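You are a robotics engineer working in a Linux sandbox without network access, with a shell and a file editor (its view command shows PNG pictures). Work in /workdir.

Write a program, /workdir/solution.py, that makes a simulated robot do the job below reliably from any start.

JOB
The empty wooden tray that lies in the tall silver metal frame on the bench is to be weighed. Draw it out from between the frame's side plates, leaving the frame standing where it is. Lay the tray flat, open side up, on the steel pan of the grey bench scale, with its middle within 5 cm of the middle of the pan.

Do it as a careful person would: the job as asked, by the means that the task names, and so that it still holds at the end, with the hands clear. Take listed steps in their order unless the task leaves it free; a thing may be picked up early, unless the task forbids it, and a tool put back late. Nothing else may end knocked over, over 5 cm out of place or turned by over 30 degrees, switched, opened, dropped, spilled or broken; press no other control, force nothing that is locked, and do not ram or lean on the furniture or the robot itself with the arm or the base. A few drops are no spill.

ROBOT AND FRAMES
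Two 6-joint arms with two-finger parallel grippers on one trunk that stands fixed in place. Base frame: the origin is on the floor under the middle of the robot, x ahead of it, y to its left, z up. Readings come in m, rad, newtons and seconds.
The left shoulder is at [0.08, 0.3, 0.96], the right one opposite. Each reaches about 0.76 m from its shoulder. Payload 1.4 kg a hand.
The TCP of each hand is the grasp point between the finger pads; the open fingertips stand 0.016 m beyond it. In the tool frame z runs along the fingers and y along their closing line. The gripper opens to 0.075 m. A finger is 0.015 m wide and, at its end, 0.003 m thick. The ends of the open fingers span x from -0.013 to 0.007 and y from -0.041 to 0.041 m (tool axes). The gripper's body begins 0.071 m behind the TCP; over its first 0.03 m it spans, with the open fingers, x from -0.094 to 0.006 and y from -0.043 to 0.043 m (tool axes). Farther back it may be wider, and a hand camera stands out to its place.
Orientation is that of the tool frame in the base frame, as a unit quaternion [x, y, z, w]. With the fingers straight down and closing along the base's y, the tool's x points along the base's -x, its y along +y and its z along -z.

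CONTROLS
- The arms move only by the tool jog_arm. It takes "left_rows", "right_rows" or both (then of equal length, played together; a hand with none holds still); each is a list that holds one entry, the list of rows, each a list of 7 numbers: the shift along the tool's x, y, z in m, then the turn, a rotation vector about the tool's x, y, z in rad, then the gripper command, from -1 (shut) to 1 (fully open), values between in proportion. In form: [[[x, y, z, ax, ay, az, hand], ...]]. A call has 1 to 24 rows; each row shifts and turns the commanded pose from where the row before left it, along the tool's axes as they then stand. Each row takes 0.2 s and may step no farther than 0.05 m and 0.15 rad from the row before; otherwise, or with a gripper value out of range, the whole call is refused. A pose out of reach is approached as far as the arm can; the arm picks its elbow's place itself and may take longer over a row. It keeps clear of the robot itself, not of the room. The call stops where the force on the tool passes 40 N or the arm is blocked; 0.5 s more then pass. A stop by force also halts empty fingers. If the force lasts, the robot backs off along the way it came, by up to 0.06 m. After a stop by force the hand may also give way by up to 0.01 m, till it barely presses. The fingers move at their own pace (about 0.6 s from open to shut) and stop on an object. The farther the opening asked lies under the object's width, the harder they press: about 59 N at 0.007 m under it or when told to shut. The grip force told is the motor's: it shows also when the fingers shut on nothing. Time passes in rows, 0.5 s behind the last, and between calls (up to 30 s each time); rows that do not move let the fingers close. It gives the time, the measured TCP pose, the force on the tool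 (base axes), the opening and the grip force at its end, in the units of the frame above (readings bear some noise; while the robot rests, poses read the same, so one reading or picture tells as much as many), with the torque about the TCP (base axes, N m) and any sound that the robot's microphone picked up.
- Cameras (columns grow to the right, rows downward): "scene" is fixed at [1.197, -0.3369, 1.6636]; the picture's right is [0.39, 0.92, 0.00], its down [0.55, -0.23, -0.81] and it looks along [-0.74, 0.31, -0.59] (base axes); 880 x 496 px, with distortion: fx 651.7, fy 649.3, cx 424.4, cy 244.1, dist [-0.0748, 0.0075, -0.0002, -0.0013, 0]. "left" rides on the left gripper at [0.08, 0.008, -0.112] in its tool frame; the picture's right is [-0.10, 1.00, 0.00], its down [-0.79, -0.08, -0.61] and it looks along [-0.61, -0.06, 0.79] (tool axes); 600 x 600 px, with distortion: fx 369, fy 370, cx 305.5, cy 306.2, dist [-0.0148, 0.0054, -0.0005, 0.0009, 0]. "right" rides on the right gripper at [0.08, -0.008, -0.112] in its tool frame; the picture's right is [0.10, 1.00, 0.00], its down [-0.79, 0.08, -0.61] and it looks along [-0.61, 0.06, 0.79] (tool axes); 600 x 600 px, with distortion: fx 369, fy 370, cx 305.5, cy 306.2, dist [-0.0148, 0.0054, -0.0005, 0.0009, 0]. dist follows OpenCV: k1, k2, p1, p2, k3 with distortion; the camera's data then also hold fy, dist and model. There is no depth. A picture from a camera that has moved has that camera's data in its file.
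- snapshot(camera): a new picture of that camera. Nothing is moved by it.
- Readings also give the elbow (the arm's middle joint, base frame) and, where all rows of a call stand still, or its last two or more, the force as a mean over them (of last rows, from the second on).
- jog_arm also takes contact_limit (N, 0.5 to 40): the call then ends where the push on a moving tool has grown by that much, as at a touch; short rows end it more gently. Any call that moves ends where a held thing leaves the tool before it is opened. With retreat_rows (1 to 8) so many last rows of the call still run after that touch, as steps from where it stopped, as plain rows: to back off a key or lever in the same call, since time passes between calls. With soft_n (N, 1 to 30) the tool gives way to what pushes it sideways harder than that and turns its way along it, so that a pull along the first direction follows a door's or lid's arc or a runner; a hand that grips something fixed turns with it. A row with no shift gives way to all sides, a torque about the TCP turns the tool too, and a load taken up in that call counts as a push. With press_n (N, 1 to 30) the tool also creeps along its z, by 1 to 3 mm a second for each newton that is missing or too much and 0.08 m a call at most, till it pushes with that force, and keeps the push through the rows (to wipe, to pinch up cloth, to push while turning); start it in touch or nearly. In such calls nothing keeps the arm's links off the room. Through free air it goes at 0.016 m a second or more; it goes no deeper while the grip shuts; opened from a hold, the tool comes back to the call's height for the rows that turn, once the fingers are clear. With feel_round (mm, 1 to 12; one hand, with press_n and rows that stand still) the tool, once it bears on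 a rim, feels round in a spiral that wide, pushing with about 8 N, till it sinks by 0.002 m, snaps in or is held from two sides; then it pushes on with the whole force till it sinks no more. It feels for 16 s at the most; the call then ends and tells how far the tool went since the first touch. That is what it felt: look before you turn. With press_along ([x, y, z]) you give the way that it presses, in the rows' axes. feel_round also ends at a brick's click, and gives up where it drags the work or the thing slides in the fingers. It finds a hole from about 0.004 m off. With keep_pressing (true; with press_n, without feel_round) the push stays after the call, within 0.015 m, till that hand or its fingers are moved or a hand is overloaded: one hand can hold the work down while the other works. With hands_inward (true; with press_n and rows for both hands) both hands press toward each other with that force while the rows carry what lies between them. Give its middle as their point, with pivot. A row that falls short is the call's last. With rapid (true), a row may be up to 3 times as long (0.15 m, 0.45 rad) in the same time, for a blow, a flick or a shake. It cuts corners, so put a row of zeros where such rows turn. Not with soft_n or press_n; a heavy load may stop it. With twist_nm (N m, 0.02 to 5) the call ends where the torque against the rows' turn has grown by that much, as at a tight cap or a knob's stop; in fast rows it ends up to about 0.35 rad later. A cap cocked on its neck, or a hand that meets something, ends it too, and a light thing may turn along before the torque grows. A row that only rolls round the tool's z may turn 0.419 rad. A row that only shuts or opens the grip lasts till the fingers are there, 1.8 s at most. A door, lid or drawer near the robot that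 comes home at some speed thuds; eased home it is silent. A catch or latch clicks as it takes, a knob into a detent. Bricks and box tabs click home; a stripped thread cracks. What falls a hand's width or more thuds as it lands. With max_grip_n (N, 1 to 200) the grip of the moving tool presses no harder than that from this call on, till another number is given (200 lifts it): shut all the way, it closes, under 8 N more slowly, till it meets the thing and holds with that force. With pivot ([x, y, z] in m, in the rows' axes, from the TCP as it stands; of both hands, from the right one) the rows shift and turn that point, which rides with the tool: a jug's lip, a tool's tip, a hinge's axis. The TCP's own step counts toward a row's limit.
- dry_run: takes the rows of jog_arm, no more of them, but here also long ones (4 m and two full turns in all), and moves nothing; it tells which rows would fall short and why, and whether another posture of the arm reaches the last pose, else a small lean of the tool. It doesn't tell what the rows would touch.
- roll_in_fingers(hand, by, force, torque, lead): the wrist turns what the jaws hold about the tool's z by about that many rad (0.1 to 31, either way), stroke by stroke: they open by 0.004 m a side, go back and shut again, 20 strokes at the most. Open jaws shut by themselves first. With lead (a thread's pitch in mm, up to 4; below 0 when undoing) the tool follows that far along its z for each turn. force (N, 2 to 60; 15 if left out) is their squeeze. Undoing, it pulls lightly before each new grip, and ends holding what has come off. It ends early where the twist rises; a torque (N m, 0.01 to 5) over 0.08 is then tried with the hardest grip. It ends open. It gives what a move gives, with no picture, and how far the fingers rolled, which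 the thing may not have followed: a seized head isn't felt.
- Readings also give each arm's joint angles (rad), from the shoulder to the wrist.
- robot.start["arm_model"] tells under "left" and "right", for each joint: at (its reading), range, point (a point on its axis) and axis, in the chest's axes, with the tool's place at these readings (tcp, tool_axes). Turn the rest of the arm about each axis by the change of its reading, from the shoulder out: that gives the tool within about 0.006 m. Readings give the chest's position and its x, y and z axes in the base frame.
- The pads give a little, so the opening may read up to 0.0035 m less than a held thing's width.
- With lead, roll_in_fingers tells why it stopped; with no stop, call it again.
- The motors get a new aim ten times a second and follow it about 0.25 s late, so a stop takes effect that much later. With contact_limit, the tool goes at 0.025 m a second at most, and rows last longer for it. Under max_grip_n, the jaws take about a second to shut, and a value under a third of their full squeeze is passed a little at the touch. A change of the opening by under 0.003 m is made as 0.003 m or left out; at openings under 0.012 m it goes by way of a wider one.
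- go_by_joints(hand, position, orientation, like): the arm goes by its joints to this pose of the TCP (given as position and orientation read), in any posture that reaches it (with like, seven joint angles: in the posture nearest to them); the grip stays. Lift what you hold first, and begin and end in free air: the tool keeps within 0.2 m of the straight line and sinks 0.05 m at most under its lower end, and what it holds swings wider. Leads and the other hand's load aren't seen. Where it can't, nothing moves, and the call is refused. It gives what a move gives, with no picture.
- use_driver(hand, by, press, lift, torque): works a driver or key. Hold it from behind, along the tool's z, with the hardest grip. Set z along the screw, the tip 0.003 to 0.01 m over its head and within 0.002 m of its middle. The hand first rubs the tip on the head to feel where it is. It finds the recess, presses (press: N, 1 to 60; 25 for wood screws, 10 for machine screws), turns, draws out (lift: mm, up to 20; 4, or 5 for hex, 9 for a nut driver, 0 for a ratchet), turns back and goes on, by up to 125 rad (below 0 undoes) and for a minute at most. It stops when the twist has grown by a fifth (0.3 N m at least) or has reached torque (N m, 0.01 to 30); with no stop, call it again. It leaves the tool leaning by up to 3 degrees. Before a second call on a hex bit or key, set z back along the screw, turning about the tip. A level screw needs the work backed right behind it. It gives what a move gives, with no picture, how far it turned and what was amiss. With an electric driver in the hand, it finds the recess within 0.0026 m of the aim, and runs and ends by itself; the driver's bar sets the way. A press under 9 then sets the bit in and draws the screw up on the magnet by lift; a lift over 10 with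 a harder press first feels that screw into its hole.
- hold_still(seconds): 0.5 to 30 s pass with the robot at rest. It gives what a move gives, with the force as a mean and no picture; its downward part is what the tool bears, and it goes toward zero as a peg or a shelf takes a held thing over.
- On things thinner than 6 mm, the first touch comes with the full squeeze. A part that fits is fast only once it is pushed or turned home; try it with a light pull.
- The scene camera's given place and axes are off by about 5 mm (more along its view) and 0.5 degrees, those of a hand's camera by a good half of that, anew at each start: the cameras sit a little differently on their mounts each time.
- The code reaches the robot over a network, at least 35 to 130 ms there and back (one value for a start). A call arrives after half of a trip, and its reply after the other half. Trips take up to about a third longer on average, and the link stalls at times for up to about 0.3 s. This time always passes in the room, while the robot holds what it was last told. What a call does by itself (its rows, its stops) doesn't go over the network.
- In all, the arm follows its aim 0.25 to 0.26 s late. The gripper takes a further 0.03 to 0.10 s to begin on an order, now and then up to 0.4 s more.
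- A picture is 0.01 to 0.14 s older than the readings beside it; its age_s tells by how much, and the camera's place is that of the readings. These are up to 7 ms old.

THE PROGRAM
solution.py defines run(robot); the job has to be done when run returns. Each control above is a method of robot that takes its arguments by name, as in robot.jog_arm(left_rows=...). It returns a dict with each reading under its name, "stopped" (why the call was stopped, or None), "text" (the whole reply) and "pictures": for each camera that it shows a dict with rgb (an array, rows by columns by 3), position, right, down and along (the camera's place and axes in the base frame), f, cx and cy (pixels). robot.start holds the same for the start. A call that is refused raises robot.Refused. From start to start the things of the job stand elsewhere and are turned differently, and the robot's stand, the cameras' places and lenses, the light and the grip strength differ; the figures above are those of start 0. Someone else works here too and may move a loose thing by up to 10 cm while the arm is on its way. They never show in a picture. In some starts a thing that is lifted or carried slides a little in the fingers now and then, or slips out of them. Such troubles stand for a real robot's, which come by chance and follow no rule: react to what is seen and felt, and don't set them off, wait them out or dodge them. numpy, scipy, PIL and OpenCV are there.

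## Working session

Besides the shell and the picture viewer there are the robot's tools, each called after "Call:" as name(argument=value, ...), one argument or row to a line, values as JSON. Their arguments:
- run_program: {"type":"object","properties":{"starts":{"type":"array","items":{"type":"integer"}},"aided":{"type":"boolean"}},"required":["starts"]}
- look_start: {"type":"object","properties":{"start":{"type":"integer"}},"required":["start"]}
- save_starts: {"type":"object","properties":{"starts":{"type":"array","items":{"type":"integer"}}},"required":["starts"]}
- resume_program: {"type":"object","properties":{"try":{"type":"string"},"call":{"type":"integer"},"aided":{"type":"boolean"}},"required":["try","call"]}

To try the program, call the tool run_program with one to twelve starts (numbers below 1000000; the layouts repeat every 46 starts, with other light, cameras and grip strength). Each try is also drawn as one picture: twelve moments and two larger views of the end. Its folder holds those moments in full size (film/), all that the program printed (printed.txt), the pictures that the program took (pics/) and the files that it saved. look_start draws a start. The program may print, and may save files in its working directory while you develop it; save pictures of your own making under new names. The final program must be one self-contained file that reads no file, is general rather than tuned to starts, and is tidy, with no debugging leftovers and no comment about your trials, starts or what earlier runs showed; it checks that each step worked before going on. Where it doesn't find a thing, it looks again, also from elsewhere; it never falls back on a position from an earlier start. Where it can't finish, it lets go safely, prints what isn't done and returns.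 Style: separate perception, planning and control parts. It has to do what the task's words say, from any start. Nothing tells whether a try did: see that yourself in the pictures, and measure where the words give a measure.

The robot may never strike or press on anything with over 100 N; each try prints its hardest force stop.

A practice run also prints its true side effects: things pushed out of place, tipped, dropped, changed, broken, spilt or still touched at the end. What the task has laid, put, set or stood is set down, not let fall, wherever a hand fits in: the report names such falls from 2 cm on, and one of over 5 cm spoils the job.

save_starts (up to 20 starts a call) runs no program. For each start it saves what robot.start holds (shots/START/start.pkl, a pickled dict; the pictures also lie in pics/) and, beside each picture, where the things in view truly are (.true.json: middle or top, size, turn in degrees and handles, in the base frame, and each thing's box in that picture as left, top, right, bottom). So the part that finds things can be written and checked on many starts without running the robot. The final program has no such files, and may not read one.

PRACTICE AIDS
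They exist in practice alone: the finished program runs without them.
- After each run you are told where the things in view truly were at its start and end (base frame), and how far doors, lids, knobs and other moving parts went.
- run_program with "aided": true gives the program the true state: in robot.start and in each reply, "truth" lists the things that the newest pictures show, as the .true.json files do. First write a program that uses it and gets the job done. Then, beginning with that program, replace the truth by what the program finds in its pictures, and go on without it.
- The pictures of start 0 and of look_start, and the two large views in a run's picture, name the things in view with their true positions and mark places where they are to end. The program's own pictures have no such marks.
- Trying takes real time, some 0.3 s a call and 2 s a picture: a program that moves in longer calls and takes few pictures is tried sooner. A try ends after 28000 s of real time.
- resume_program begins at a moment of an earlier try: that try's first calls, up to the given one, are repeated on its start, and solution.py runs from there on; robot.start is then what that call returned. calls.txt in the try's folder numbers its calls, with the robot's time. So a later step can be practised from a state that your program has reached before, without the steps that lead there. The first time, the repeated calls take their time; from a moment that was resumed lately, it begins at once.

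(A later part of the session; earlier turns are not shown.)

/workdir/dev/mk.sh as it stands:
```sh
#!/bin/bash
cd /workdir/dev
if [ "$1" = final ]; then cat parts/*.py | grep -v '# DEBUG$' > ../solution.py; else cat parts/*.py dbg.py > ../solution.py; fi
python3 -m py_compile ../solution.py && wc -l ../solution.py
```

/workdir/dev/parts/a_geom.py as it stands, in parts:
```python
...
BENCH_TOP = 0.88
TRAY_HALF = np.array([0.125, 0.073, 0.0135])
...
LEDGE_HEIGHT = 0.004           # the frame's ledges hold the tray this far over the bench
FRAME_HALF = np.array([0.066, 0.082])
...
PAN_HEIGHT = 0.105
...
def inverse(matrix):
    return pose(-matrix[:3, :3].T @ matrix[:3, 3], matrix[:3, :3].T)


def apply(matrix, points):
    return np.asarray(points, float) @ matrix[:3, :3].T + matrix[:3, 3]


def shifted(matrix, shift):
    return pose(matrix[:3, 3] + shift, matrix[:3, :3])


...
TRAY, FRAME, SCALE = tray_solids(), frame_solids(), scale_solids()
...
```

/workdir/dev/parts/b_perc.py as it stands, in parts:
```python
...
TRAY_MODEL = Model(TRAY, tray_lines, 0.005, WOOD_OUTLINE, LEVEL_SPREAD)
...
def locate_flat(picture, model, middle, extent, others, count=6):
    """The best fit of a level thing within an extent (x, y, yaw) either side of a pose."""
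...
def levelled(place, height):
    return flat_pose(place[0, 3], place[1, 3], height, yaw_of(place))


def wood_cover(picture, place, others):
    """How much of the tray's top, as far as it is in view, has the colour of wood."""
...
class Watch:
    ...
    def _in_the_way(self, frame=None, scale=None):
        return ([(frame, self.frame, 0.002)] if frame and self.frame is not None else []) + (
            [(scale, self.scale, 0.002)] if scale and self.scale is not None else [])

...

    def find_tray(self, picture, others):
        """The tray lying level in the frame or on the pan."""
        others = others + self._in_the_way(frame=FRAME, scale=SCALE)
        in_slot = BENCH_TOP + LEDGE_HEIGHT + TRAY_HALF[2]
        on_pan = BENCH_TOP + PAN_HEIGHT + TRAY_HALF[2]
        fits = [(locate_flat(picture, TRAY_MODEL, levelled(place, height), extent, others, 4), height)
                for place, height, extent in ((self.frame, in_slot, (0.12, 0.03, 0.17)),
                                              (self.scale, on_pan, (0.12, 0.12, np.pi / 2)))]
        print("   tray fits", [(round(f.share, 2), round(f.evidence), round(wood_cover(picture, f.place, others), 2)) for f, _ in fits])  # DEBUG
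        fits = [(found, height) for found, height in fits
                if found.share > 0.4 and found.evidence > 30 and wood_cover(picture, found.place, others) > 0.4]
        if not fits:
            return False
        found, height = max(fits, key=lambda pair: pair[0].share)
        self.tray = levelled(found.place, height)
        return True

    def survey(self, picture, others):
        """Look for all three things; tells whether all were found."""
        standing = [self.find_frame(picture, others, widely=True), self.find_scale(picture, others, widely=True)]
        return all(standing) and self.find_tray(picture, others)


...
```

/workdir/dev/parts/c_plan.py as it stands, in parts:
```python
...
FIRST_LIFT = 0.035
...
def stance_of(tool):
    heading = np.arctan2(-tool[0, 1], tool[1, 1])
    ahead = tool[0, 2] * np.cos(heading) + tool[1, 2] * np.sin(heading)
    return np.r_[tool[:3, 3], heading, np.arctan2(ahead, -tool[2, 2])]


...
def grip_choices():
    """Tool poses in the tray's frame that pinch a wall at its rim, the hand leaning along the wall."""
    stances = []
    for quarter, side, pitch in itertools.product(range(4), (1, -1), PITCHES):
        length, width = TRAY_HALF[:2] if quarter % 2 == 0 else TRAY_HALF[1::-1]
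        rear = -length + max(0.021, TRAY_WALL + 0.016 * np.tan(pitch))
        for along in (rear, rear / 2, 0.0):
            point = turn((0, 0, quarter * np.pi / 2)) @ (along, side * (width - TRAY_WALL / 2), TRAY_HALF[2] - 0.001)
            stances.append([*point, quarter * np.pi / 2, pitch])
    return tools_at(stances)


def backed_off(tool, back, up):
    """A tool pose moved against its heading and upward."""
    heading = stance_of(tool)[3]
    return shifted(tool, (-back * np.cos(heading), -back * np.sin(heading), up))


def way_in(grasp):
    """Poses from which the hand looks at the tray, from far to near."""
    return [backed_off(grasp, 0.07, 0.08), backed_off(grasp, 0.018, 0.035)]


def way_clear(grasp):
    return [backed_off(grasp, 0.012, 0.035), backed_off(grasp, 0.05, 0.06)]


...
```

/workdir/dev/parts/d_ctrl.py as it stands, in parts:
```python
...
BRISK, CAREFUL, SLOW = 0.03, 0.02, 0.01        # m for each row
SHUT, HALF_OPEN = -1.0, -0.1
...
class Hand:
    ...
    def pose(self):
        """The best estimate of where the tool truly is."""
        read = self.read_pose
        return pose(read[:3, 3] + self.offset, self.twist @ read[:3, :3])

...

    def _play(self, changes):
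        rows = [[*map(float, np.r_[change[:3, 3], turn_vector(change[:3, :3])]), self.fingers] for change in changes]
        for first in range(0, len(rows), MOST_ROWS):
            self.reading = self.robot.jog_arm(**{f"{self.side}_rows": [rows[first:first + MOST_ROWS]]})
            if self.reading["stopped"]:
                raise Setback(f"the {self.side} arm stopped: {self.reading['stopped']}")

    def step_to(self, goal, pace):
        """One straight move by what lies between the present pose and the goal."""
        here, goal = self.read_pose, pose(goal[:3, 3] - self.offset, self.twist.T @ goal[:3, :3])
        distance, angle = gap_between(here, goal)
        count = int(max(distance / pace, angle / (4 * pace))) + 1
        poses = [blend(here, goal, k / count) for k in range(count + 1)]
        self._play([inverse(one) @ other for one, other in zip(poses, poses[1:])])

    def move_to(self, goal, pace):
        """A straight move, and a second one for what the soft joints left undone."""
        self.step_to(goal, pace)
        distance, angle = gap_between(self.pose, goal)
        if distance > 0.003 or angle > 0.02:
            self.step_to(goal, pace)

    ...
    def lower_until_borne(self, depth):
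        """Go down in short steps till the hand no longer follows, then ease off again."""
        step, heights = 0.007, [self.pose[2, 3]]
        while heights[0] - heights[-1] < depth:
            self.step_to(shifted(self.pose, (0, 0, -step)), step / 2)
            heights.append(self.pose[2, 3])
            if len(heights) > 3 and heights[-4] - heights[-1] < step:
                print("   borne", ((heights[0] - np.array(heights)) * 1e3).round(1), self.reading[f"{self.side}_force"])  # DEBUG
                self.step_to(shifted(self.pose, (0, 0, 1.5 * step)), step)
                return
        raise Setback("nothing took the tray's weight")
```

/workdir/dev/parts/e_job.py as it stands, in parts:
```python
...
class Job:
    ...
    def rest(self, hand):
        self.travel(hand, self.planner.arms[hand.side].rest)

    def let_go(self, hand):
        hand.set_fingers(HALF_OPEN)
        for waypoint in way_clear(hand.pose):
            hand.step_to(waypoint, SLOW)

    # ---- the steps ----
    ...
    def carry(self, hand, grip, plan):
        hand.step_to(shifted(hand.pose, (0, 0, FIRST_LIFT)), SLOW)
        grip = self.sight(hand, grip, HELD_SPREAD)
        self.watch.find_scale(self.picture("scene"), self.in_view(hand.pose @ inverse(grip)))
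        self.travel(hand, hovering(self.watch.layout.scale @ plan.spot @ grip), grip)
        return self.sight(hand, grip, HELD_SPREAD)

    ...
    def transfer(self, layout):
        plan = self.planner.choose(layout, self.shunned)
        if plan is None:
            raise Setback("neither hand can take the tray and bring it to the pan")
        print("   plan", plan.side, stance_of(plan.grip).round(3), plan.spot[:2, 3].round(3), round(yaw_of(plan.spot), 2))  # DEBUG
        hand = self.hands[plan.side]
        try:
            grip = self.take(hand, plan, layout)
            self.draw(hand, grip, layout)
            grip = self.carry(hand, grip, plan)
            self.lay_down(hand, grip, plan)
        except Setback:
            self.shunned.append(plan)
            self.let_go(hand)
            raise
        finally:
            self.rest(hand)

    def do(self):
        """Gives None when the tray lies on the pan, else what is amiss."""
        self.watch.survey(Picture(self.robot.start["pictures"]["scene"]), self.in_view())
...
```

```bash
cd /workdir; grep -v "route" runs/009_start1/printed.txt | sed 's/array//g; s/, (.pan.*//; s/  */ /g' | cut -c1-150 | sed -n 9,135p
```

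```text
#8 t=17.0 r rows 3 [ 0.269 -0.409 1.02 -0.434 0.197] F [1.6, 0.6, -1.2] open 0.0338 0.1 
#9 t=18.2 r rows 3 [ 0.257 -0.466 1.048 -0.65 0.336] F [2.2, -0.4, 0.6] open 0.0338 0.1 
#10 t=19.4 r rows 3 [ 0.246 -0.521 1.072 -0.872 0.437] F [-1.6, 0.7, -2.4] open 0.0338 0.0 
#11 snap scene [('tray', [0.63, -0.241, 0.897], -90.0, 0)
 tray fits [(0.53, 85, 0.75), (0.2, 14, 0.0)]
 tray from pan -0.056 -0.321 -0.088
 plan right [-0.1 -0.07 0.012 -0. 0.908] [-0.008 0. ] 0.17
#12 t=25.9 r rows 3 [ 0.301 -0.475 1.054 -0.655 0.556] F [0.6, -1.3, 2.9] open 0.0338 0.1 
#13 t=27.1 r rows 3 [ 0.351 -0.419 1.03 -0.433 0.674] F [-1.0, 0.4, -1.5] open 0.0338 0.0 
#14 t=28.3 r rows 3 [ 0.404 -0.368 1.015 -0.219 0.802] F [-2.2, -1.0, 1.2] open 0.0338 0.0 
#15 t=29.5 r rows 3 [ 0.457 -0.316 0.989 0.012 0.902] F [-3.9, -0.1, 0.7] open 0.0338 0.0 
#16 snap scene [('tray', [0.63, -0.241, 0.897], -90.0, 0)
 tray fits [(0.55, 86, 0.76), (0.23, 16, 0.0)]
#17 snap right [('tray', [0.63, -0.241, 0.897], -90.0, 0)
 sight 0.81 173 (([-174.8, -76.7, 88.6]), ([ -0.4, -50.6, 2.1]))
#18 t=34.3 r rows 4 [ 0.51 -0.308 0.941 -0.002 0.913] F [-5.0, -1.5, -0.8] open 0.0338 0.0 
#19 t=35.1 r rows 1 [ 0.515 -0.308 0.947 -0.013 0.927] F [-4.7, -0.1, -0.4] open 0.0338 0.1 
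#20 snap right [('tray', [0.63, -0.241, 0.897], -90.0, 0)
 sight 0.94 175 (([-116.9, -69.4, 45.3]), ([ 0.4, -52. , -0. ]))
#21 t=37.1 r rows 4 [ 0.533 -0.309 0.917 -0.019 0.933] F [-4.4, 0.1, -0.2] open 0.0338 0.0 
#22 snap right [('tray', [0.63, -0.241, 0.897], -90.0, 0)
 sight 0.91 140 (([-97.7, -71.5, 14.3]), ([ 0.4, -52.3, 0.3]))
#23 t=39.3 r rows 4 [ 0.535 -0.31 0.919 -0.026 0.936] F [-2.9, 0.1, 0.6] open 0.0034 49.8 
#24 snap right [('tray', [0.63, -0.24, 0.897], -90.0, 0)
 sight 0.96 144 (([-96. , -72.8, 16.5]), ([ -0.6, -52.4, -0.2]))
#25 t=41.3 r rows 4 [ 0.51 -0.309 0.919 -0.028 0.933] F [5.5, -0.8, -0.1] open 0.0034 49.8 
#26 snap scene [('tray', [0.605, -0.239, 0.898], -90.0, 0)
 frame moved [ 0.1 -0.6]
#27 t=44.1 r rows 6 [ 0.457 -0.311 0.92 -0.029 0.931] F [4.9, 0.3, -1.2] open 0.0034 50.0 
#28 t=45.7 r rows 5 [ 0.413 -0.311 0.921 -0.03 0.924] F [5.7, 0.4, -0.2] open 0.0034 49.5 
#29 snap scene [('tray', [0.508, -0.239, 0.899], -90.0, 1)
 frame moved [-0.2 -0.2]
#30 t=48.4 r rows 5 [ 0.368 -0.312 0.92 -0.021 0.929] F [4.2, 1.9, -1.2] open 0.0034 49.7 
#31 t=50.0 r rows 5 [ 0.319 -0.314 0.918 -0.029 0.924] F [4.5, 1.2, 0.0] open 0.0034 50.3 
#32 snap scene [('tray', [0.413, -0.241, 0.895], -89.0, 1)
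 frame moved [-0. 0.5]
#33 t=51.8 r rows 1 [ 0.32 -0.313 0.918 -0.024 0.923] F [-0.7, 0.5, -1.9] open 0.0034 50.6 
#34 t=52.5 r rows 1 [ 0.32 -0.312 0.918 -0.021 0.925] F [-2.6, -1.4, -2.8] open 0.0034 49.9 
#35 t=54.3 r rows 4 [ 0.329 -0.312 0.962 -0.024 0.979] F [0.6, 0.3, 0.1] open 0.0 39.2 stopped in row 4 (right hand): the held thing left the tool; th
#36 t=55.9 r rows 4 [ 0.329 -0.312 0.962 -0.027 0.979] F [-0.3, 0.0, 0.0] open 0.034 0.0 
#37 t=57.2 r rows 4 [ 0.317 -0.312 0.994 -0.027 0.974] F [0.3, 0.0, -2.0] open 0.034 0.0 
#38 t=58.9 r rows 5 [ 0.28 -0.313 1.022 -0.029 0.974] F [0.4, 2.4, -2.1] open 0.034 0.1 
#39 t=60.5 r rows 3 [ 0.287 -0.349 1.065 -0.169 0.662] F [-1.6, 1.0, -4.5] open 0.034 0.0 
#40 t=61.7 r rows 3 [ 0.263 -0.427 1.074 -0.469 0.53 ] F [-0.5, 2.6, -3.1] open 0.034 0.0 
#41 t=63.1 r rows 4 [ 0.247 -0.492 1.08 -0.825 0.495] F [0.0, 4.1, -3.9] open 0.034 0.1 
#42 t=63.9 r rows 1 [ 0.25 -0.515 1.074 -0.91 0.441] F [0.0, 0.3, -1.9] open 0.034 0.0 
Setback: the right arm stopped: stopped in row 4 (right hand): the held thing left the tool; the commanded pose is now the measured one.
#43 snap scene [('tray', [0.413, -0.241, 0.893], -89.0, 0)
 tray fits [(0.45, 86, 0.66), (0.17, 11, 0.0)]
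 tray from pan -0.214 -0.322 -0.088
 plan left [-0.122 0.05 0.012 -1.571 0.855] [-0.008 0. ] 0.35
#44 t=73.3 l rows 6 [0.271 0.36 1.053 0.257 0.547] F [1.8, 1.0, 4.1] open 0.034 0.1 
#45 t=75.0 l rows 6 [ 0.294 0.195 1.032 -0.334 0.646] F [0.8, 2.1, 2.1] open 0.034 0.1 
#46 t=76.9 l rows 6 [ 0.319 0.036 1.004 -0.929 0.737] F [-1.3, 1.2, -1.8] open 0.034 0.1 
#47 t=78.7 l rows 6 [ 0.345 -0.132 0.996 -1.538 0.867] F [-5.6, 7.0, -2.3] open 0.034 0.1 
#48 snap scene [('tray', [0.413, -0.241, 0.893], -89.0, 0)
 tray fits [(0.46, 83, 0.69), (0.02, 3, 0.0)]
#49 snap left [('tray', [0.413, -0.241, 0.893], -89.0, 0)
 sight 0.68 164 (([-98.1, 123.5, 127.3]), ([-32.9, -41. , -83.7]))
#50 t=84.3 l rows 6 [ 0.322 -0.19 0.92 -1.602 0.897] F [0.8, 0.5, 1.7] open 0.034 0.0 
#51 t=85.1 l rows 1 [ 0.322 -0.19 0.919 -1.594 0.901] F [0.2, 1.1, 2.6] open 0.034 0.0 
#52 snap left [('tray', [0.413, -0.241, 0.893], -89.0, 0)
 sight 0.61 84 (([-126.1, 69.9, 41.1]), ([-38.6, -37.3, -84.1]))
#53 t=87.2 l rows 4 [ 0.328 -0.211 0.896 -1.579 0.923] F [-3.5, 6.1, 0.6] open 0.034 0.1 
#54 t=88.0 l rows 1 [ 0.328 -0.213 0.896 -1.583 0.927] F [0.3, 0.4, 3.4] open 0.034 0.1 
#55 snap left [('tray', [0.414, -0.244, 0.893], -88.0, 0)
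 sight 0.49 59 (([-120.5, 46.3, 8.3]), ([-36.7, -37.8, -84.6]))
#56 t=90.0 l rows 4 [ 0.328 -0.213 0.895 -1.583 0.927] F [-2.2, 2.3, 2.6] open 0.034 0.6 
#57 t=91.4 l rows 4 [ 0.323 -0.2 0.9 -1.582 0.876] F [-0.8, 0.0, -2.3] open 0.034 0.0 
#58 t=93.4 l rows 7 [ 0.326 -0.166 0.963 -1.584 0.932] F [3.3, -4.7, 0.2] open 0.034 0.0 
#59 t=95.2 l rows 6 [ 0.304 0.004 0.99 -0.992 0.796] F [0.4, -1.7, -0.3] open 0.034 0.1 
#60 t=96.9 l rows 6 [ 0.277 0.174 1.008 -0.377 0.632] F [-0.2, -1.5, -0.2] open 0.034 0.0 
#61 t=98.7 l rows 6 [0.249 0.345 1.025 0.244 0.479] F [-0.8, -1.8, -2.7] open 0.034 0.0 
#62 t=100.5 l rows 6 [0.228 0.51 1.051 0.823 0.36 ] F [-0.2, -3.7, -2.9] open 0.034 0.0 
Setback: the hand's camera does not show the tray where it was expected.
#63 snap scene [('tray', [0.406, -0.238, 0.893], -90.0, 0)
 tray fits [(0.46, 87, 0.66), (0.17, 11, 0.0)]
 tray from pan -0.221 -0.32 -0.088
 plan left [-0.097 0.07 0.012 -0. 0.96 ] [-0.008 0. ] 0.0
#64 t=110.4 l rows 7 [0.248 0.322 1.033 0.588 0.531] F [2.3, 2.2, 2.4] open 0.034 0.0 
#65 t=112.3 l rows 6 [0.256 0.155 1.003 0.384 0.658] F [-1.4, 5.6, -2.7] open 0.034 0.0 
#66 t=114.3 l rows 7 [ 0.272 -0.026 0.99 0.138 0.792] F [0.4, 4.7, -0.8] open 0.034 0.0 
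#67 t=116.2 l rows 6 [ 0.276 -0.188 0.974 -0.037 0.912] F [0.8, -4.7, 1.7] open 0.034 0.1 
#68 snap scene [('tray', [0.406, -0.238, 0.893], -90.0, 0)
 tray fits [(0.46, 86, 0.66), (0.17, 10, 0.0)]
#69 snap left [('tray', [0.406, -0.238, 0.893], -90.0, 0)
 sight 0.85 216 (([-143. , 41.9, 88.7]), ([ -6.1, -55.1, 0.8]))
#70 t=121.1 l rows 3 [ 0.301 -0.162 0.93 -0.013 0.903] F [1.1, -8.6, 1.8] open 0.034 0.0 
#71 t=121.9 l rows 1 [ 0.302 -0.159 0.924 -0.009 0.903] F [2.1, -11.9, 1.4] open 0.034 0.1 
#72 snap left [('tray', [0.406, -0.238, 0.893], -90.0, 0)
 sight 0.98 240 (([-118.2, 67.5, 37. ]), ([ 1.3, -55.1, -1.2]))
#73 t=124.0 l rows 4 [ 0.326 -0.154 0.902 0.003 0.918] F [1.5, -6.8, 1.2] open 0.034 0.2 
#74 t=124.8 l rows 1 [ 0.324 -0.156 0.907 0.001 0.907] F [-1.0, 4.7, -1.4] open 0.034 0.0 
#75 snap left [('tray', [0.406, -0.238, 0.893], -90.0, 0)
 sight 0.9 193 (([-94.3, 72.7, 20.2]), ([ -0.5, -55.4, 0.5]))
#76 t=126.3 l rows 1 [ 0.323 -0.157 0.903 0.002 0.905] F [-1.8, 5.3, -0.8] open 0.034 0.0 
#77 t=127.1 l rows 1 [ 0.321 -0.158 0.902 -0.005 0.893] F [-0.2, 0.3, 1.5] open 0.034 0.0 
#78 snap left [('tray', [0.406, -0.238, 0.893], -90.0, 0)
 sight 0.88 205 (([-95.4, 70.5, 14.3]), ([ -0.4, -54.4, 0.3]))
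#79 t=129.4 l rows 4 [ 0.321 -0.158 0.899 -0.005 0.892] F [-1.0, 4.5, -0.2] open 0.0036 50.2 
#80 snap left [('tray', [0.406, -0.238, 0.893], -90.0, 0)
 sight 0.93 55 (([-94.2, 70.7, 12.1]), ([ -0.2, -54.3, 0.3]))
#81 t=131.4 l rows 4 [ 0.296 -0.161 0.899 -0.003 0.904] F [1.4, -5.1, 0.8] open 0.0036 49.9 
#82 snap scene [('tray', [0.382, -0.241, 0.894], -90.0, 1)
 frame moved [-0.1 1.5]
#83 t=133.6 l rows 3 [ 0.274 -0.158 0.901 -0.001 0.896] F [1.3, -5.0, -0.2] open 0.0036 49.8 
#84 snap scene [('tray', [0.36, -0.239, 0.894], -90.0, 0)
 frame moved [-0.2 1.4]
#85 t=135.3 l rows 1 [ 0.274 -0.158 0.902 -0.002 0.892] F [1.2, -10.3, -0.3] open 0.0036 49.9 
#86 t=136.7 l rows 4 [ 0.267 -0.15 0.919 -0.012 0.847] F [0.4, 0.4, -3.7] open 0.0036 50.2 
#87 snap left [('tray', [0.351, -0.231, 0.903], -90.0, 4)
 sight 0.9 121 (([-94.9, 70.5, 11.7]), ([ -0.6, -53.5, -0.2]))
#88 snap scene [('tray', [0.351, -0.231, 0.903], -90.0, 4)
#89 t=140.6 l rows 4 [ 0.225 -0.1 0.949 -0.257 0.864] F [0.8, -8.2, 0.0] open 0.0036 50.2 
#90 t=143.8 l rows 12 [ 0.253 0.092 1.057 -0.337 0.862] F [-0.3, -4.1, 2.8] open 0.0036 50.1 
#91 t=144.9 l rows 3 [ 0.297 0.097 1.062 -0.174 0.884] F [-2.3, 5.6, -6.9] open 0.0036 50.0 
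#92 t=148.0 l rows 12 [0.502 0.164 1.043 0.006 0.856] F [-8.3, 3.6, -7.1] open 0.0036 49.7 
#93 snap left [('tray', [0.589, 0.092, 1.027], -88.0, 9)
 sight 0.93 139 (([-93.5, 66.9, 5.8]), ([ -1.1, -51. , -0.4]))
#94 snap scene [('tray', [0.589, 0.092, 1.027], -88.0, 9)
#95 t=150.5 l rows 2 [ 0.51 0.16 1.039 -0.006 0.849] F [0.3, -0.1, -1.1] open 0.0036 49.6 
#96 t=151.9 l rows 4 [ 0.537 0.152 1.027 -0.003 0.883] F [-8.1, 2.6, -4.3] open 0.0036 49.6 
#97 t=152.9 l rows 2 [ 0.539 0.152 1.025 -0.005 0.889] F [-1.0, -1.2, 1.9] open 0.0036 49.8 
#98 t=153.9 l rows 2 [ 0.542 0.151 1.021 -0.006 0.902] F [1.7, -1.5, 3.2] open 0.0036 50.4 
#99 t=154.9 l rows 2 [ 0.543 0.15 1.017 -0.005 0.916] F [0.3, 0.3, 3.2] open 0.0036 50.1 
#100 t=155.8 l rows 2 [ 0.545 0.15 1.012 -0.006 0.925] F [0.4, -0.3, 2.4] open 0.0036 49.8 
#101 t=156.8 l rows 2 [ 0.545 0.15 1.007 -0.006 0.927] F [1.3, -1.9, 2.6] open 0.0036 50.1 
```

```bash
cd /workdir; grep -v "route" runs/009_start1/printed.txt | sed 's/array//g; s/, (.pan.*//; s/  */ /g' | cut -c1-130 | sed -n 136,185p; cd dev; python3 - <<'EOF'
import cv2,numpy as np,glob
R='../runs/009_start1/pics/'
a=[cv2.resize(cv2.imread(R+n+'.png'),(440,440)) for n in ('024_right','049_left','055_left','080_left')]
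b=[cv2.imread(R+n+'.png') for n in ('032_scene','043_scene')]
cv2.imwrite('a.jpg',np.vstack([np.hstack(a),np.hstack(b)]),[1,88])
EOF
```

```text
#102 t=157.8 l rows 2 [ 0.545 0.15 1.001 -0.006 0.929] F [-0.6, -0.3, 2.6] open 0.0036 49.8 
#103 t=158.8 l rows 2 [ 0.546 0.15 0.999 -0.007 0.934] F [1.6, -1.4, 5.1] open 0.0036 50.3 
#104 t=159.8 l rows 2 [ 0.548 0.15 0.998 -0.007 0.953] F [1.6, -1.7, 7.2] open 0.0036 49.6 
#105 t=160.7 l rows 2 [ 0.55 0.15 0.998 -0.005 0.972] F [1.2, -0.1, 7.8] open 0.0038 49.9 
 borne [ 0. 1.9 6.1 10.1 15.5 20.5 26.2 28.5 29. 29.6] [1.2, -0.1, 7.8]
#106 t=161.7 l rows 2 [ 0.55 0.15 0.998 -0.005 0.97 ] F [-5.3, 2.5, 0.3] open 0.0036 50.1 
#107 t=163.3 l rows 4 [ 0.548 0.149 0.993 -0.013 0.95 ] F [-3.2, 1.7, 1.3] open 0.0336 0.0 
#108 t=164.7 l rows 4 [ 0.532 0.153 1.002 -0.007 0.883] F [-0.6, 0.6, -2.7] open 0.0336 0.1 
#109 t=166.7 l rows 7 [ 0.5 0.148 1.058 -0.021 0.955] F [1.7, -0.1, -2.3] open 0.0336 0.1 
#110 t=168.4 l rows 5 [0.426 0.243 1.062 0.196 0.826] F [5.6, -1.9, 4.2] open 0.0336 0.1 
#111 t=170.0 l rows 5 [0.349 0.344 1.059 0.424 0.689] F [3.8, -1.0, 2.9] open 0.0336 0.0 
#112 t=171.5 l rows 5 [0.274 0.441 1.058 0.644 0.546] F [-1.0, -1.8, -1.0] open 0.0336 0.0 
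#113 t=173.1 l rows 5 [0.2 0.539 1.061 0.857 0.426] F [-1.0, -2.8, -3.7] open 0.0336 0.2 
#114 snap scene [('tray', [0.635, 0.077, 0.998], -89.0, 0)
 tray fits [(0.0, 0, 0.0), (0.68, 148, 0.87)]
 tray from pan -0.048 -0.01 0.013
 plan left [-0.049 0.07 0.012 -0. 0.96 ] [-0.008 0. ] 0.0
#115 t=181.5 l rows 4 [0.268 0.442 1.067 0.642 0.529] F [1.9, 1.5, 2.6] open 0.0336 0.1 
#116 t=182.9 l rows 4 [0.33 0.344 1.07 0.435 0.663] F [-2.9, 1.8, -1.2] open 0.0336 0.0 
#117 t=184.3 l rows 4 [0.398 0.249 1.073 0.223 0.779] F [-3.8, 1.9, -4.1] open 0.0336 0.1 
#118 t=185.9 l rows 5 [0.466 0.152 1.081 0.019 0.907] F [-5.5, 4.1, -4.1] open 0.0336 0.0 
#119 snap scene [('tray', [0.635, 0.077, 0.998], -89.0, 0)
 tray fits [(0.11, 17, 0.0), (0.79, 178, 0.88)]
#120 snap left [('tray', [0.635, 0.077, 0.998], -89.0, 0)
 sight 0.85 251 (([-170.7, 74.6, 93.9]), ([ 2. , -55.4, 0.3]))
#121 t=191.6 l rows 6 [ 0.568 0.147 1.038 -0.001 0.9 ] F [-9.5, 3.1, -3.8] open 0.0336 0.1 
#122 t=192.4 l rows 1 [0.571 0.149 1.037 0.003 0.909] F [-3.0, 1.1, -0.9] open 0.0336 0.0 
#123 snap left [('tray', [0.635, 0.077, 0.998], -89.0, 0)
 sight 0.97 235 (([-68.3, 68.2, 50.9]), ([ 0.2, -55.1, -0.3]))
#124 t=194.8 l rows 5 [0.594 0.151 1.005 0.008 0.918] F [2.7, -1.6, 2.9] open 0.0336 0.1 
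#125 t=195.6 l rows 1 [0.591 0.152 0.996 0.001 0.902] F [1.7, -1.4, 1.9] open 0.0336 0.0 
#126 snap left [('tray', [0.635, 0.077, 0.998], -89.0, 0)
 sight 0.98 118 (([-47.1, 71.3, 8.8]), ([ -0.1, -54.8, -0.2]))
#127 t=197.7 l rows 4 [0.591 0.152 0.996 0. 0.902] F [-2.4, 1.2, -1.5] open 0.0036 50.1 
#128 snap left [('tray', [0.635, 0.078, 0.998], -89.0, 0)
 sight 0.98 52 (([-47.2, 71.2, 8.2]), ([ -0.1, -54.9, 0.1]))
#129 t=199.7 l rows 4 [ 0.584 0.155 1.012 -0.004 0.843] F [-7.1, 2.9, -4.8] open 0.0036 50.5 
#130 snap left [('tray', [0.627, 0.081, 1.008], -89.0, 4)
 sight 0.96 51 (([-46.7, 71. , 8.1]), ([ -0.3, -54.8, 0.1]))
#131 snap scene [('tray', [0.627, 0.081, 1.008], -89.0, 4)
#132 t=203.1 l rows 1 [0.587 0.158 1.014 0.001 0.847] F [-10.0, 3.1, -6.2] open 0.0036 50.3 
#133 t=203.9 l rows 1 [ 0.595 0.16 1.026 -0.007 0.874] F [-11.0, 2.4, -5.4] open 0.0036 49.8 
#134 t=204.7 l rows 1 [ 0.6 0.16 1.029 -0.007 0.884] F [-7.6, 2.0, -5.7] open 0.0036 49.8 
#135 t=205.6 l rows 1 [ 0.609 0.162 1.038 -0.005 0.909] F [-11.8, 4.8, -7.3] open 0.0036 50.1 
#136 snap left [('tray', [0.652, 0.087, 1.04], -89.0, 0)
 sight 0.98 52 (([-47.6, 71. , 8.2]), ([ -0.2, -54.9, 0.3]))
#137 snap scene [('tray', [0.652, 0.087, 1.04], -89.0, 0), ('frame', [0.63, -0.241, 1.045], -90.0, 0)]
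#138 t=207.9 l rows 1 [ 0.608 0.162 1.037 -0.003 0.904] F [-5.3, 0.5, -3.5] open 0.0036 49.6 
#139 t=209.3 l rows 4 [0.628 0.163 1.012 0.004 0.884] F [-9.7, 2.3, -4.2] open 0.0036 50.2 
#140 t=210.4 l rows 2 [0.633 0.162 1.014 0.003 0.907] F [0.6, 0.8, 0.9] open 0.0036 49.9 [ WARN:0@0.011] global loadsave.cpp:275 findDecoder imread_('../runs/009_start1/pics/024_right.png'): can't open/read file: check file path/integrity
Traceback (most recent call last):
  File "<stdin>", line 3, in <module>
cv2.error: OpenCV(4.12.0) /io/opencv/modules/imgproc/src/resize.cpp:4208: error: (-215:Assertion failed) !ssize.empty() in function 'resize'
```

View /workdir/dev/a.jpg

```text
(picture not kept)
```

```bash
cd /workdir; ls runs/009_start1/pics/*.png | xargs -n1 basename | tr '\n' ' '; ls runs/009_start18/pics/*.png | xargs -n1 basename | tr '\n' ' '
```

```text
000_left.png 000_right.png 000_scene.png 014_scene.png 020_scene.png 021_right.png 025_right.png 027_right.png 029_right.png 032_scene.png 035_scene.png 038_scene.png 051_scene.png 058_scene.png 059_left.png 063_left.png 066_left.png 077_scene.png 084_scene.png 085_left.png 088_left.png 092_left.png 095_left.png 097_left.png 100_scene.png 102_scene.png 105_left.png 106_scene.png 112_left.png 113_scene.png 135_scene.png 141_scene.png 142_left.png 145_left.png 148_left.png 151_left.png 153_left.png 154_scene.png 159_left.png 160_scene.png 178_scene.png 000_left.png 000_right.png 000_scene.png 014_scene.png 020_scene.png 021_left.png 025_left.png 027_left.png 029_left.png 032_scene.png 035_scene.png 038_scene.png 042_left.png 043_scene.png 049_left.png 050_scene.png 070_scene.png 
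```

```bash
cd /workdir/dev; cat > mm.py <<'EOF'
import sys,cv2,numpy as np,glob
run=glob.glob(f'/workdir/runs/{sys.argv[1]}')[0]; H=int(sys.argv[2]); rows=[[]]; w=0
for n in sys.argv[3:]:
    f=glob.glob(f'{run}/pics/{n}_*.png') or glob.glob(f'{run}/film/{n[1:]}_*.png'); im=cv2.imread(f[0])
    if 'left' in f[0] or 'right' in f[0]: im=cv2.convertScaleAbs(im[::-1,::-1],alpha=1.3)
    im=cv2.resize(im,(im.shape[1]*H//im.shape[0],H),interpolation=cv2.INTER_AREA); cv2.putText(im,f[0].split('/')[-1],(5,15),0,.5,(0,255,255),1)
    if w+im.shape[1]>1500: rows.append([]); w=0
    rows[-1].append(im); w+=im.shape[1]
rows=[np.hstack(r) for r in rows]; W=max(r.shape[1] for r in rows)
cv2.imwrite('a.jpg',np.vstack([np.pad(r,((0,0),(0,W-r.shape[1]),(0,0))) for r in rows]),[1,88])
EOF
python3 mm.py 009_start1 370 029 059 066 097 038 051
```

```text
(no output)
```

View /workdir/dev/a.jpg

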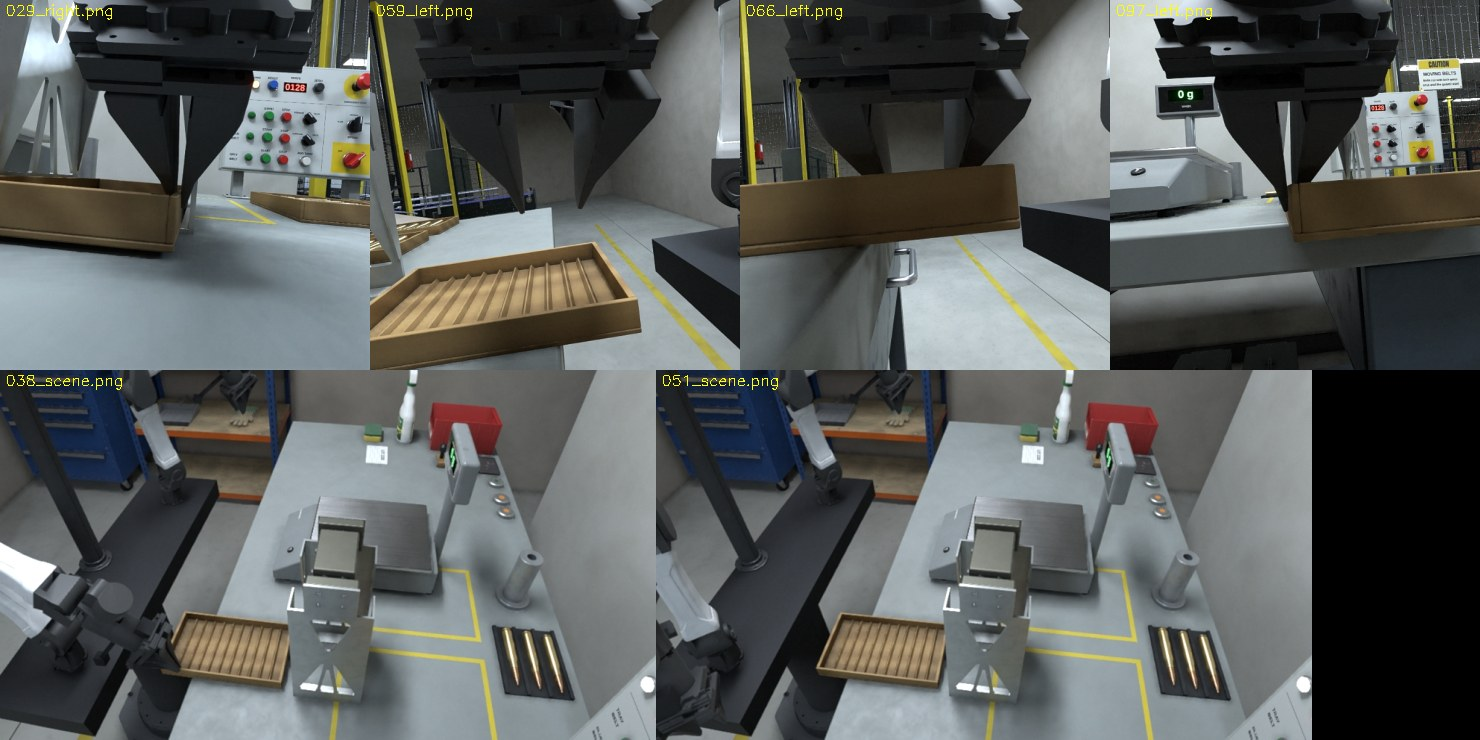

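```bash
cd /workdir/dev; python3 - <<'EOF'
p='parts/b_perc.py'; s=open(p).read()
a=s.index("    def find_tray(self"); b=s.index("    def survey(self")
s=s[:a]+'''    def find_tray(self, picture, others):
        """The tray lying level in the frame, on the pan, or on the bench near where it was last."""
        others = others + self._in_the_way(frame=FRAME, scale=SCALE)
        searches = [(self.frame, LEDGE_HEIGHT, (0.12, 0.03, 0.17)), (self.scale, PAN_HEIGHT, (0.12, 0.12, np.pi / 2))]
        if self.tray is not None:
            searches.append((self.tray, 0.0, (0.15, 0.15, np.pi / 2)))
        fits = []
        for place, support, extent in searches:
            height = BENCH_TOP + support + TRAY_HALF[2]
            found = locate_flat(picture, TRAY_MODEL, levelled(place, height), extent, others, 4)
            print("   tray fit", found.place[:3, 3].round(3), round(found.share, 2), round(found.evidence), round(wood_cover(picture, found.place, others), 2))  # DEBUG
            if found.share > 0.4 and found.evidence > 30 and wood_cover(picture, found.place, others) > 0.4:
                fits.append(found._replace(place=levelled(found.place, height)))
        if not fits:
            return False
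        self.tray = max(fits, key=lambda found: found.share).place
        in_frame = apply(inverse(self.frame), self.tray[:3, 3])
        if abs(in_frame[0]) < FRAME_HALF[0] + TRAY_HALF[0] / 2 and abs(in_frame[1]) < 0.03:
            self.tray = levelled(self.tray, BENCH_TOP + LEDGE_HEIGHT + TRAY_HALF[2])
        return True

'''+s[b:]
open(p,'w').write(s)
p='parts/c_plan.py'; s=open(p).read()
s=s.replace("TRAY_HALF[2] - 0.001)","TRAY_HALF[2] - 0.004)")
s=s.replace("return [backed_off(grasp, 0.012, 0.035), backed_off(grasp, 0.05, 0.06)]","return [backed_off(grasp, 0.004, 0.035), backed_off(grasp, 0.05, 0.06)]")
s=s.replace("backed_off(grasp, 0.018, 0.035)]","backed_off(grasp, 0.012, 0.036)]")
open(p,'w').write(s)
p='parts/d_ctrl.py'; s=open(p).read()
s=s.replace('''                self.step_to(shifted(self.pose, (0, 0, 1.5 * step)), step)
''','''                pressed = step * (len(heights) - 1) - (heights[0] - heights[-1])
                self.step_to(shifted(self.pose, (0, 0, pressed - step / 2)), step)
''')
s=s.replace('''    def _play(self''','''    def forget_sighting(self):
        self.offset, self.twist = np.zeros(3), np.eye(3)

    def _play(self''')
open(p,'w').write(s)
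p='parts/e_job.py'; s=open(p).read()
s=s.replace('''            hand.step_to(waypoint, SLOW)
''','''            hand.move_to(waypoint, SLOW)
''')
s=s.replace("hand.step_to(shifted(hand.pose, (0, 0, FIRST_LIFT)), SLOW)","hand.move_to(shifted(hand.pose, (0, 0, FIRST_LIFT)), SLOW)")
s=s.replace('''        except Setback:
            self.shunned.append(plan)
''','''        except Setback:
            self.shunned.append(plan)
            if hand.fingers == SHUT:
                self.watch.tray = hand.pose @ inverse(plan.grip)
''')
s=s.replace('''            self.rest(hand)

    def do(''','''            self.rest(hand)
            hand.forget_sighting()

    def do(''')
open(p,'w').write(s)
EOF
cat > dbg.py <<'EOF'


import builtins as _b
np.set_printoptions(precision=4, suppress=True, linewidth=200)
_log = open('dbg.txt', 'w')
def print(*a):
    t = ' '.join(' '.join(map(str, a)).replace('array', '').split())
    _log.write(t + '\n'); _log.flush()
    if not (isinstance(a[0], str) and a[0][:1] in ' #'): _b.print(t)
class _Spy:
    def __init__(s, r): s.r = r; s.start = r.start; s.Refused = r.Refused; s.n = 0
    def jog_arm(s, **k):
        r = s.r.jog_arm(**k); s.n += 1; h = 'left' if 'left_rows' in k else 'right'
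        t = pose(r[h + '_position'], Rotation.from_quat(r[h + '_orientation']).as_matrix())
        print(f"#{s.n} t={r['time']} {h[0]}{len(k[h + '_rows'][0])}", stance_of(t).round(3), 'F', np.round(r[h + '_force']).astype(int), 'o', r[h + '_opening'], round(r[h + '_gripper_force']), r['stopped'] or '', [l for l in r['text'].split('\n') if 'sound' in l or 'heard' in l] or '')
        return r
    def snapshot(s, **k):
        r = s.r.snapshot(**k); s.n += 1
        print(f"#{s.n} snap", k['camera'], *[f"{t['name'].split()[-1]} {t.get('centre', t.get('top'))} {t['yaw']} {t.get('tilt')}" for t in r.get('truth', []) if t['name'] in ('empty wooden tray',)])
        return r
    def __getattr__(s, n): return getattr(s.r, n)
_run = run
def run(robot): _run(_Spy(robot))
EOF
./mk.sh
```

```text
1163 ../solution.py
```

Call:
run_program(
  starts=[1,10,19,23,24,30],
  aided=true,
)

```text
start 1: the program ran to its end; ended at 182 s after 114 calls; force stops 0; side effects: none; picture: runs/010_start1/film.png
truly, at the start (base frame, m): empty wooden tray middle [0.63, -0.241, 0.897], turned -90.0 degrees; bench scale pan top [0.69, 0.089, 0.985], turned -90.0 degrees; right bench drawer middle [0.499, -0.45, 0.752], slid to 0.0 (shut 0.0, open 0.36); left bench drawer middle [0.499, 0.45, 0.752], slid to 0.0 (shut 0.0, open 0.36); bench scale tare button middle [0.496, 0.029, 0.944], slid to -0.0 (shut 0.0, open 0.002); metal frame middle [0.63, -0.241, 1.045], turned -90.0 degrees; bench scale middle [0.67, 0.089, 1.06], turned -90.0 degrees
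truly, at the end (base frame, m): empty wooden tray middle [0.684, 0.069, 0.998], turned -40.0 degrees; bench scale pan top [0.69, 0.089, 0.985], turned -90.0 degrees; right bench drawer middle [0.499, -0.45, 0.752], slid to 0.0 (shut 0.0, open 0.36)
truly, parts that move: right bench drawer slides from 0 (shut) to 360 (open) mm: 0 at the start, 0 to 0 on the way, 0 at the end; left bench drawer slides from 0 (shut) to 360 (open) mm: 0 at the start, 0 to 0 on the way, 0 at the end; bench scale tare button slides from 0 (shut) to 2 (open) mm: -0 at the start, -0 to -0 on the way, -0 at the end
Setback: the hand's camera does not show the tray where it was expected.
Setback: things have been moved.
Setback: the hand's camera does not show the tray where it was expected.
Done: the tray lies on the pan.

start 10: the program ran to its end; ended at 111 s after 64 calls; force stops 0; side effects: none; picture: runs/010_start10/film.png
truly, at the start (base frame, m): empty wooden tray middle [0.46, -0.08, 0.897], turned -90.0 degrees; bench scale pan top [0.516, 0.25, 0.979], turned -90.0 degrees; right bench drawer middle [0.499, -0.25, 0.752], slid to 0.0 (shut 0.0, open 0.36); bench scale tare button middle [0.324, 0.19, 0.931], slid to -0.0 (shut 0.0, open 0.002); bench scale middle [0.493, 0.25, 1.054], turned -90.0 degrees; metal frame middle [0.46, -0.08, 1.045], turned -90.0 degrees; brass cartridge middle [0.587, -0.56, 0.893], turned 3.0 degrees; brass cartridge middle [0.63, -0.56, 0.893], turned 3.0 degrees; full wooden tray middle [0.63, -0.56, 0.893], turned -90.0 degrees; left bench drawer middle [0.499, 0.65, 0.752], slid to 0.0 (shut 0.0, open 0.36); brass cartridge middle [0.673, -0.56, 0.893], turned 3.0 degrees; brass cartridge middle [0.652,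 -0.56, 0.893], turned 3.0 degrees
truly, at the end (base frame, m): empty wooden tray middle [0.506, 0.254, 0.993], turned -70.0 degrees; bench scale pan top [0.516, 0.25, 0.979], turned -90.0 degrees; brass cartridge middle [0.522, -0.56, 0.893], turned 3.0 degrees; brass cartridge middle [0.544, -0.56, 0.893], turned 3.0 degrees; bench scale tare button middle [0.324, 0.19, 0.931], slid to -0.0 (shut 0.0, open 0.002); brass cartridge middle [0.565, -0.56, 0.893], turned 3.0 degrees; brass cartridge middle [0.587, -0.56, 0.893], turned 3.0 degrees; bench scale middle [0.493, 0.25, 1.054], turned -90.0 degrees; brass cartridge middle [0.608, -0.56, 0.893], turned 3.0 degrees; brass cartridge middle [0.63, -0.56, 0.893], turned 3.0 degrees; left bench drawer middle [0.499, 0.65, 0.752], slid to 0.0 (shut 0.0, open 0.36); full wooden tray middle [0.63, -0.56, 0.893], turned -90.0 degrees; brass cartridge middle [0.652, -0.56, 0.893], turned 3.0 degrees
truly, parts that move: right bench drawer slides from 0 (shut) to 360 (open) mm: 0 at the start, 0 to 0 on the way, 0 at the end; bench scale tare button slides from 0 (shut) to 2 (open) mm: -0 at the start, -0 to -0 on the way, -0 at the end; left bench drawer slides from 0 (shut) to 360 (open) mm: 0 at the start, 0 to 0 on the way, 0 at the end
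Done: the tray lies on the pan.

start 19: the program ran to its end; ended at 97 s after 63 calls; force stops 0; side effects: none; picture: runs/010_start19/film.png
truly, at the start (base frame, m): empty wooden tray middle [0.494, 0.12, 0.897], turned -90.0 degrees; bench scale pan top [0.554, 0.45, 0.985], turned -90.0 degrees; bench scale tare button middle [0.36, 0.39, 0.944], slid to -0.0 (shut 0.0, open 0.002); brass cartridge middle [0.556, -0.36, 0.893], turned 3.0 degrees; brass cartridge middle [0.578, -0.36, 0.893], turned 3.0 degrees; brass cartridge middle [0.556, -0.16, 0.893], turned 3.0 degrees; brass cartridge middle [0.599, -0.36, 0.893], turned 3.0 degrees; brass cartridge middle [0.578, -0.16, 0.893], turned 3.0 degrees; brass cartridge middle [0.621, -0.36, 0.893], turned 3.0 degrees; brass cartridge middle [0.599, -0.16, 0.893], turned 3.0 degrees; bench scale middle [0.534, 0.45, 1.06], turned -90.0 degrees; brass cartridge middle [0.642, -0.36, 0.893], turned 3.0 degrees; right bench drawer middle [0.499, -0.05, 0.752], slid to 0.0 (shut 0.0, open 0.36); brass cartridge middle [0.621, -0.16, 0.893], turned 3.0 degrees; brass cartridge middle [0.642, -0.16, 0.893], turned 3.0 degrees; brass cartridge middle [0.664, -0.36, 0.893], turned 3.0 degrees
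truly, at the end (base frame, m): empty wooden tray middle [0.55, 0.459, 0.998], turned -89.0 degrees; bench scale pan top [0.554, 0.45, 0.985], turned -90.0 degrees; bench scale middle [0.534, 0.45, 1.06], turned -90.0 degrees; brass cartridge middle [0.556, -0.36, 0.893], turned 3.0 degrees; brass cartridge middle [0.578, -0.36, 0.893], turned 3.0 degrees; brass cartridge middle [0.599, -0.36, 0.893], turned 3.0 degrees
truly, parts that move: bench scale tare button slides from 0 (shut) to 2 (open) mm: -0 at the start, -0 to -0 on the way, -0 at the end; right bench drawer slides from 0 (shut) to 360 (open) mm: 0 at the start, 0 to 0 on the way, 0 at the end
Done: the tray lies on the pan.

start 23: the program ran to its end; ended at 228 s after 144 calls; force stops 0; side effects: none; picture: runs/010_start23/film.png
truly, at the start (base frame, m): empty wooden tray middle [0.68, -0.276, 0.897], turned -90.0 degrees; bench scale pan top [0.74, 0.054, 0.985], turned -90.0 degrees; left bench drawer middle [0.549, 0.4, 0.752], slid to 0.0 (shut 0.0, open 0.36); right bench drawer middle [0.549, -0.5, 0.752], slid to 0.0 (shut 0.0, open 0.36); bench scale tare button middle [0.546, -0.006, 0.944], slid to -0.0 (shut 0.0, open 0.002); metal frame middle [0.68, -0.276, 1.045], turned -90.0 degrees
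truly, at the end (base frame, m): empty wooden tray middle [0.678, -0.275, 0.897], turned -90.0 degrees; bench scale pan top [0.74, 0.054, 0.985], turned -90.0 degrees
truly, parts that move: left bench drawer slides from 0 (shut) to 360 (open) mm: 0 at the start, 0 to 0 on the way, 0 at the end; right bench drawer slides from 0 (shut) to 360 (open) mm: 0 at the start, 0 to 0 on the way, 0 at the end; bench scale tare button slides from 0 (shut) to 2 (open) mm: -0 at the start, -0 to -0 on the way, -0 at the end
Setback: the hand's camera does not show the tray where it was expected.
Setback: the hand's camera does not show the tray where it was expected.
Setback: the hand's camera does not show the tray where it was expected.
Setback: the hand's camera does not show the tray where it was expected.
Setback: the hand's camera does not show the tray where it was expected.
Setback: the hand's camera does not show the tray where it was expected.
Not done: the tray does not lie on the middle of the pan.

start 24: the program ran to its end; ended at 149 s after 107 calls; force stops 0; side effects: none; picture: runs/010_start24/film.png
truly, at the start (base frame, m): empty wooden tray middle [0.665, -0.18, 0.897], turned -90.0 degrees; bench scale pan top [0.725, 0.15, 0.985], turned -90.0 degrees; right bench drawer middle [0.499, -0.35, 0.752], slid to 0.0 (shut 0.0, open 0.36); bench scale tare button middle [0.531, 0.09, 0.944], slid to -0.0 (shut 0.0, open 0.002); left bench drawer middle [0.499, 0.55, 0.752], slid to 0.0 (shut 0.0, open 0.36); metal frame middle [0.665, -0.18, 1.045], turned -90.0 degrees; bench scale middle [0.705, 0.15, 1.06], turned -90.0 degrees
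truly, at the end (base frame, m): empty wooden tray middle [0.717, 0.152, 0.998], turned -92.0 degrees; bench scale pan top [0.725, 0.15, 0.985], turned -90.0 degrees; left bench drawer middle [0.499, 0.55, 0.752], slid to 0.0 (shut 0.0, open 0.36); right bench drawer middle [0.499, -0.35, 0.752], slid to 0.0 (shut 0.0, open 0.36)
truly, parts that move: right bench drawer slides from 0 (shut) to 360 (open) mm: 0 at the start, 0 to 0 on the way, 0 at the end; bench scale tare button slides from 0 (shut) to 2 (open) mm: -0 at the start, -0 to -0 on the way, -0 at the end; left bench drawer slides from 0 (shut) to 360 (open) mm: 0 at the start, 0 to 0 on the way, 0 at the end
Done: the tray lies on the pan.

start 30: the program ran to its end; ended at 135 s after 85 calls; force stops 0; side effects: none; picture: runs/010_start30/film.png
truly, at the start (base frame, m): empty wooden tray middle [0.467, -0.23, 0.897], turned -90.0 degrees; bench scale pan top [0.527, 0.1, 0.985], turned -90.0 degrees; bench scale tare button middle [0.333, 0.04, 0.944], slid to -0.0 (shut 0.0, open 0.002); bench scale middle [0.507, 0.1, 1.06], turned -90.0 degrees; brass cartridge middle [0.529, -0.51, 0.893], turned 3.0 degrees; metal frame middle [0.467, -0.23, 1.045], turned -90.0 degrees; brass cartridge middle [0.551, -0.51, 0.893], turned 3.0 degrees; right bench drawer middle [0.449, -0.4, 0.752], slid to 0.0 (shut 0.0, open 0.36); brass cartridge middle [0.572, -0.51, 0.893], turned 3.0 degrees; left bench drawer middle [0.449, 0.5, 0.752], slid to 0.0 (shut 0.0, open 0.36); brass cartridge middle [0.594, -0.51, 0.893], turned 3.0 degrees; brass cartridge middle [0.615, -0.51, 0.893], turned 3.0 degrees; brass cartridge middle [0.551, -0.71, 0.893], turned 3.0 degrees;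 brass cartridge middle [0.529, -0.71, 0.893], turned 3.0 degrees; part-filled wooden tray middle [0.637, -0.51, 0.893], turned -90.0 degrees; brass cartridge middle [0.572, -0.71, 0.893], turned 3.0 degrees
truly, at the end (base frame, m): empty wooden tray middle [0.523, 0.088, 0.998], turned -90.0 degrees; bench scale pan top [0.527, 0.1, 0.985], turned -90.0 degrees; brass cartridge middle [0.529, -0.51, 0.893], turned 3.0 degrees; brass cartridge middle [0.551, -0.51, 0.893], turned 3.0 degrees; brass cartridge middle [0.572, -0.51, 0.893], turned 3.0 degrees; metal frame middle [0.467, -0.23, 1.045], turned -90.0 degrees; brass cartridge middle [0.551, -0.71, 0.893], turned 3.0 degrees; brass cartridge middle [0.594, -0.51, 0.893], turned 3.0 degrees; brass cartridge middle [0.529, -0.71, 0.893], turned 3.0 degrees; right bench drawer middle [0.449, -0.4, 0.752], slid to 0.0 (shut 0.0, open 0.36); brass cartridge middle [0.615, -0.51, 0.893], turned 3.0 degrees; brass cartridge middle [0.572, -0.71, 0.893], turned 3.0 degrees; brass cartridge middle [0.594, -0.71, 0.893], turned 3.0 degrees; part-filled wooden tray middle [0.637, -0.51, 0.893], turned -90.0 degrees; brass cartridge middle [0.659, -0.51, 0.893], turned 3.0 degrees
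truly, parts that move: bench scale tare button slides from 0 (shut) to 2 (open) mm: -0 at the start, -0 to -0 on the way, -0 at the end; right bench drawer slides from 0 (shut) to 360 (open) mm: 0 at the start, 0 to 0 on the way, 0 at the end; left bench drawer slides from 0 (shut) to 360 (open) mm: 0 at the start, 0 to 0 on the way, 0 at the end
Setback: the hand's camera does not show the tray where it was expected.
Done: the tray lies on the pan.
```

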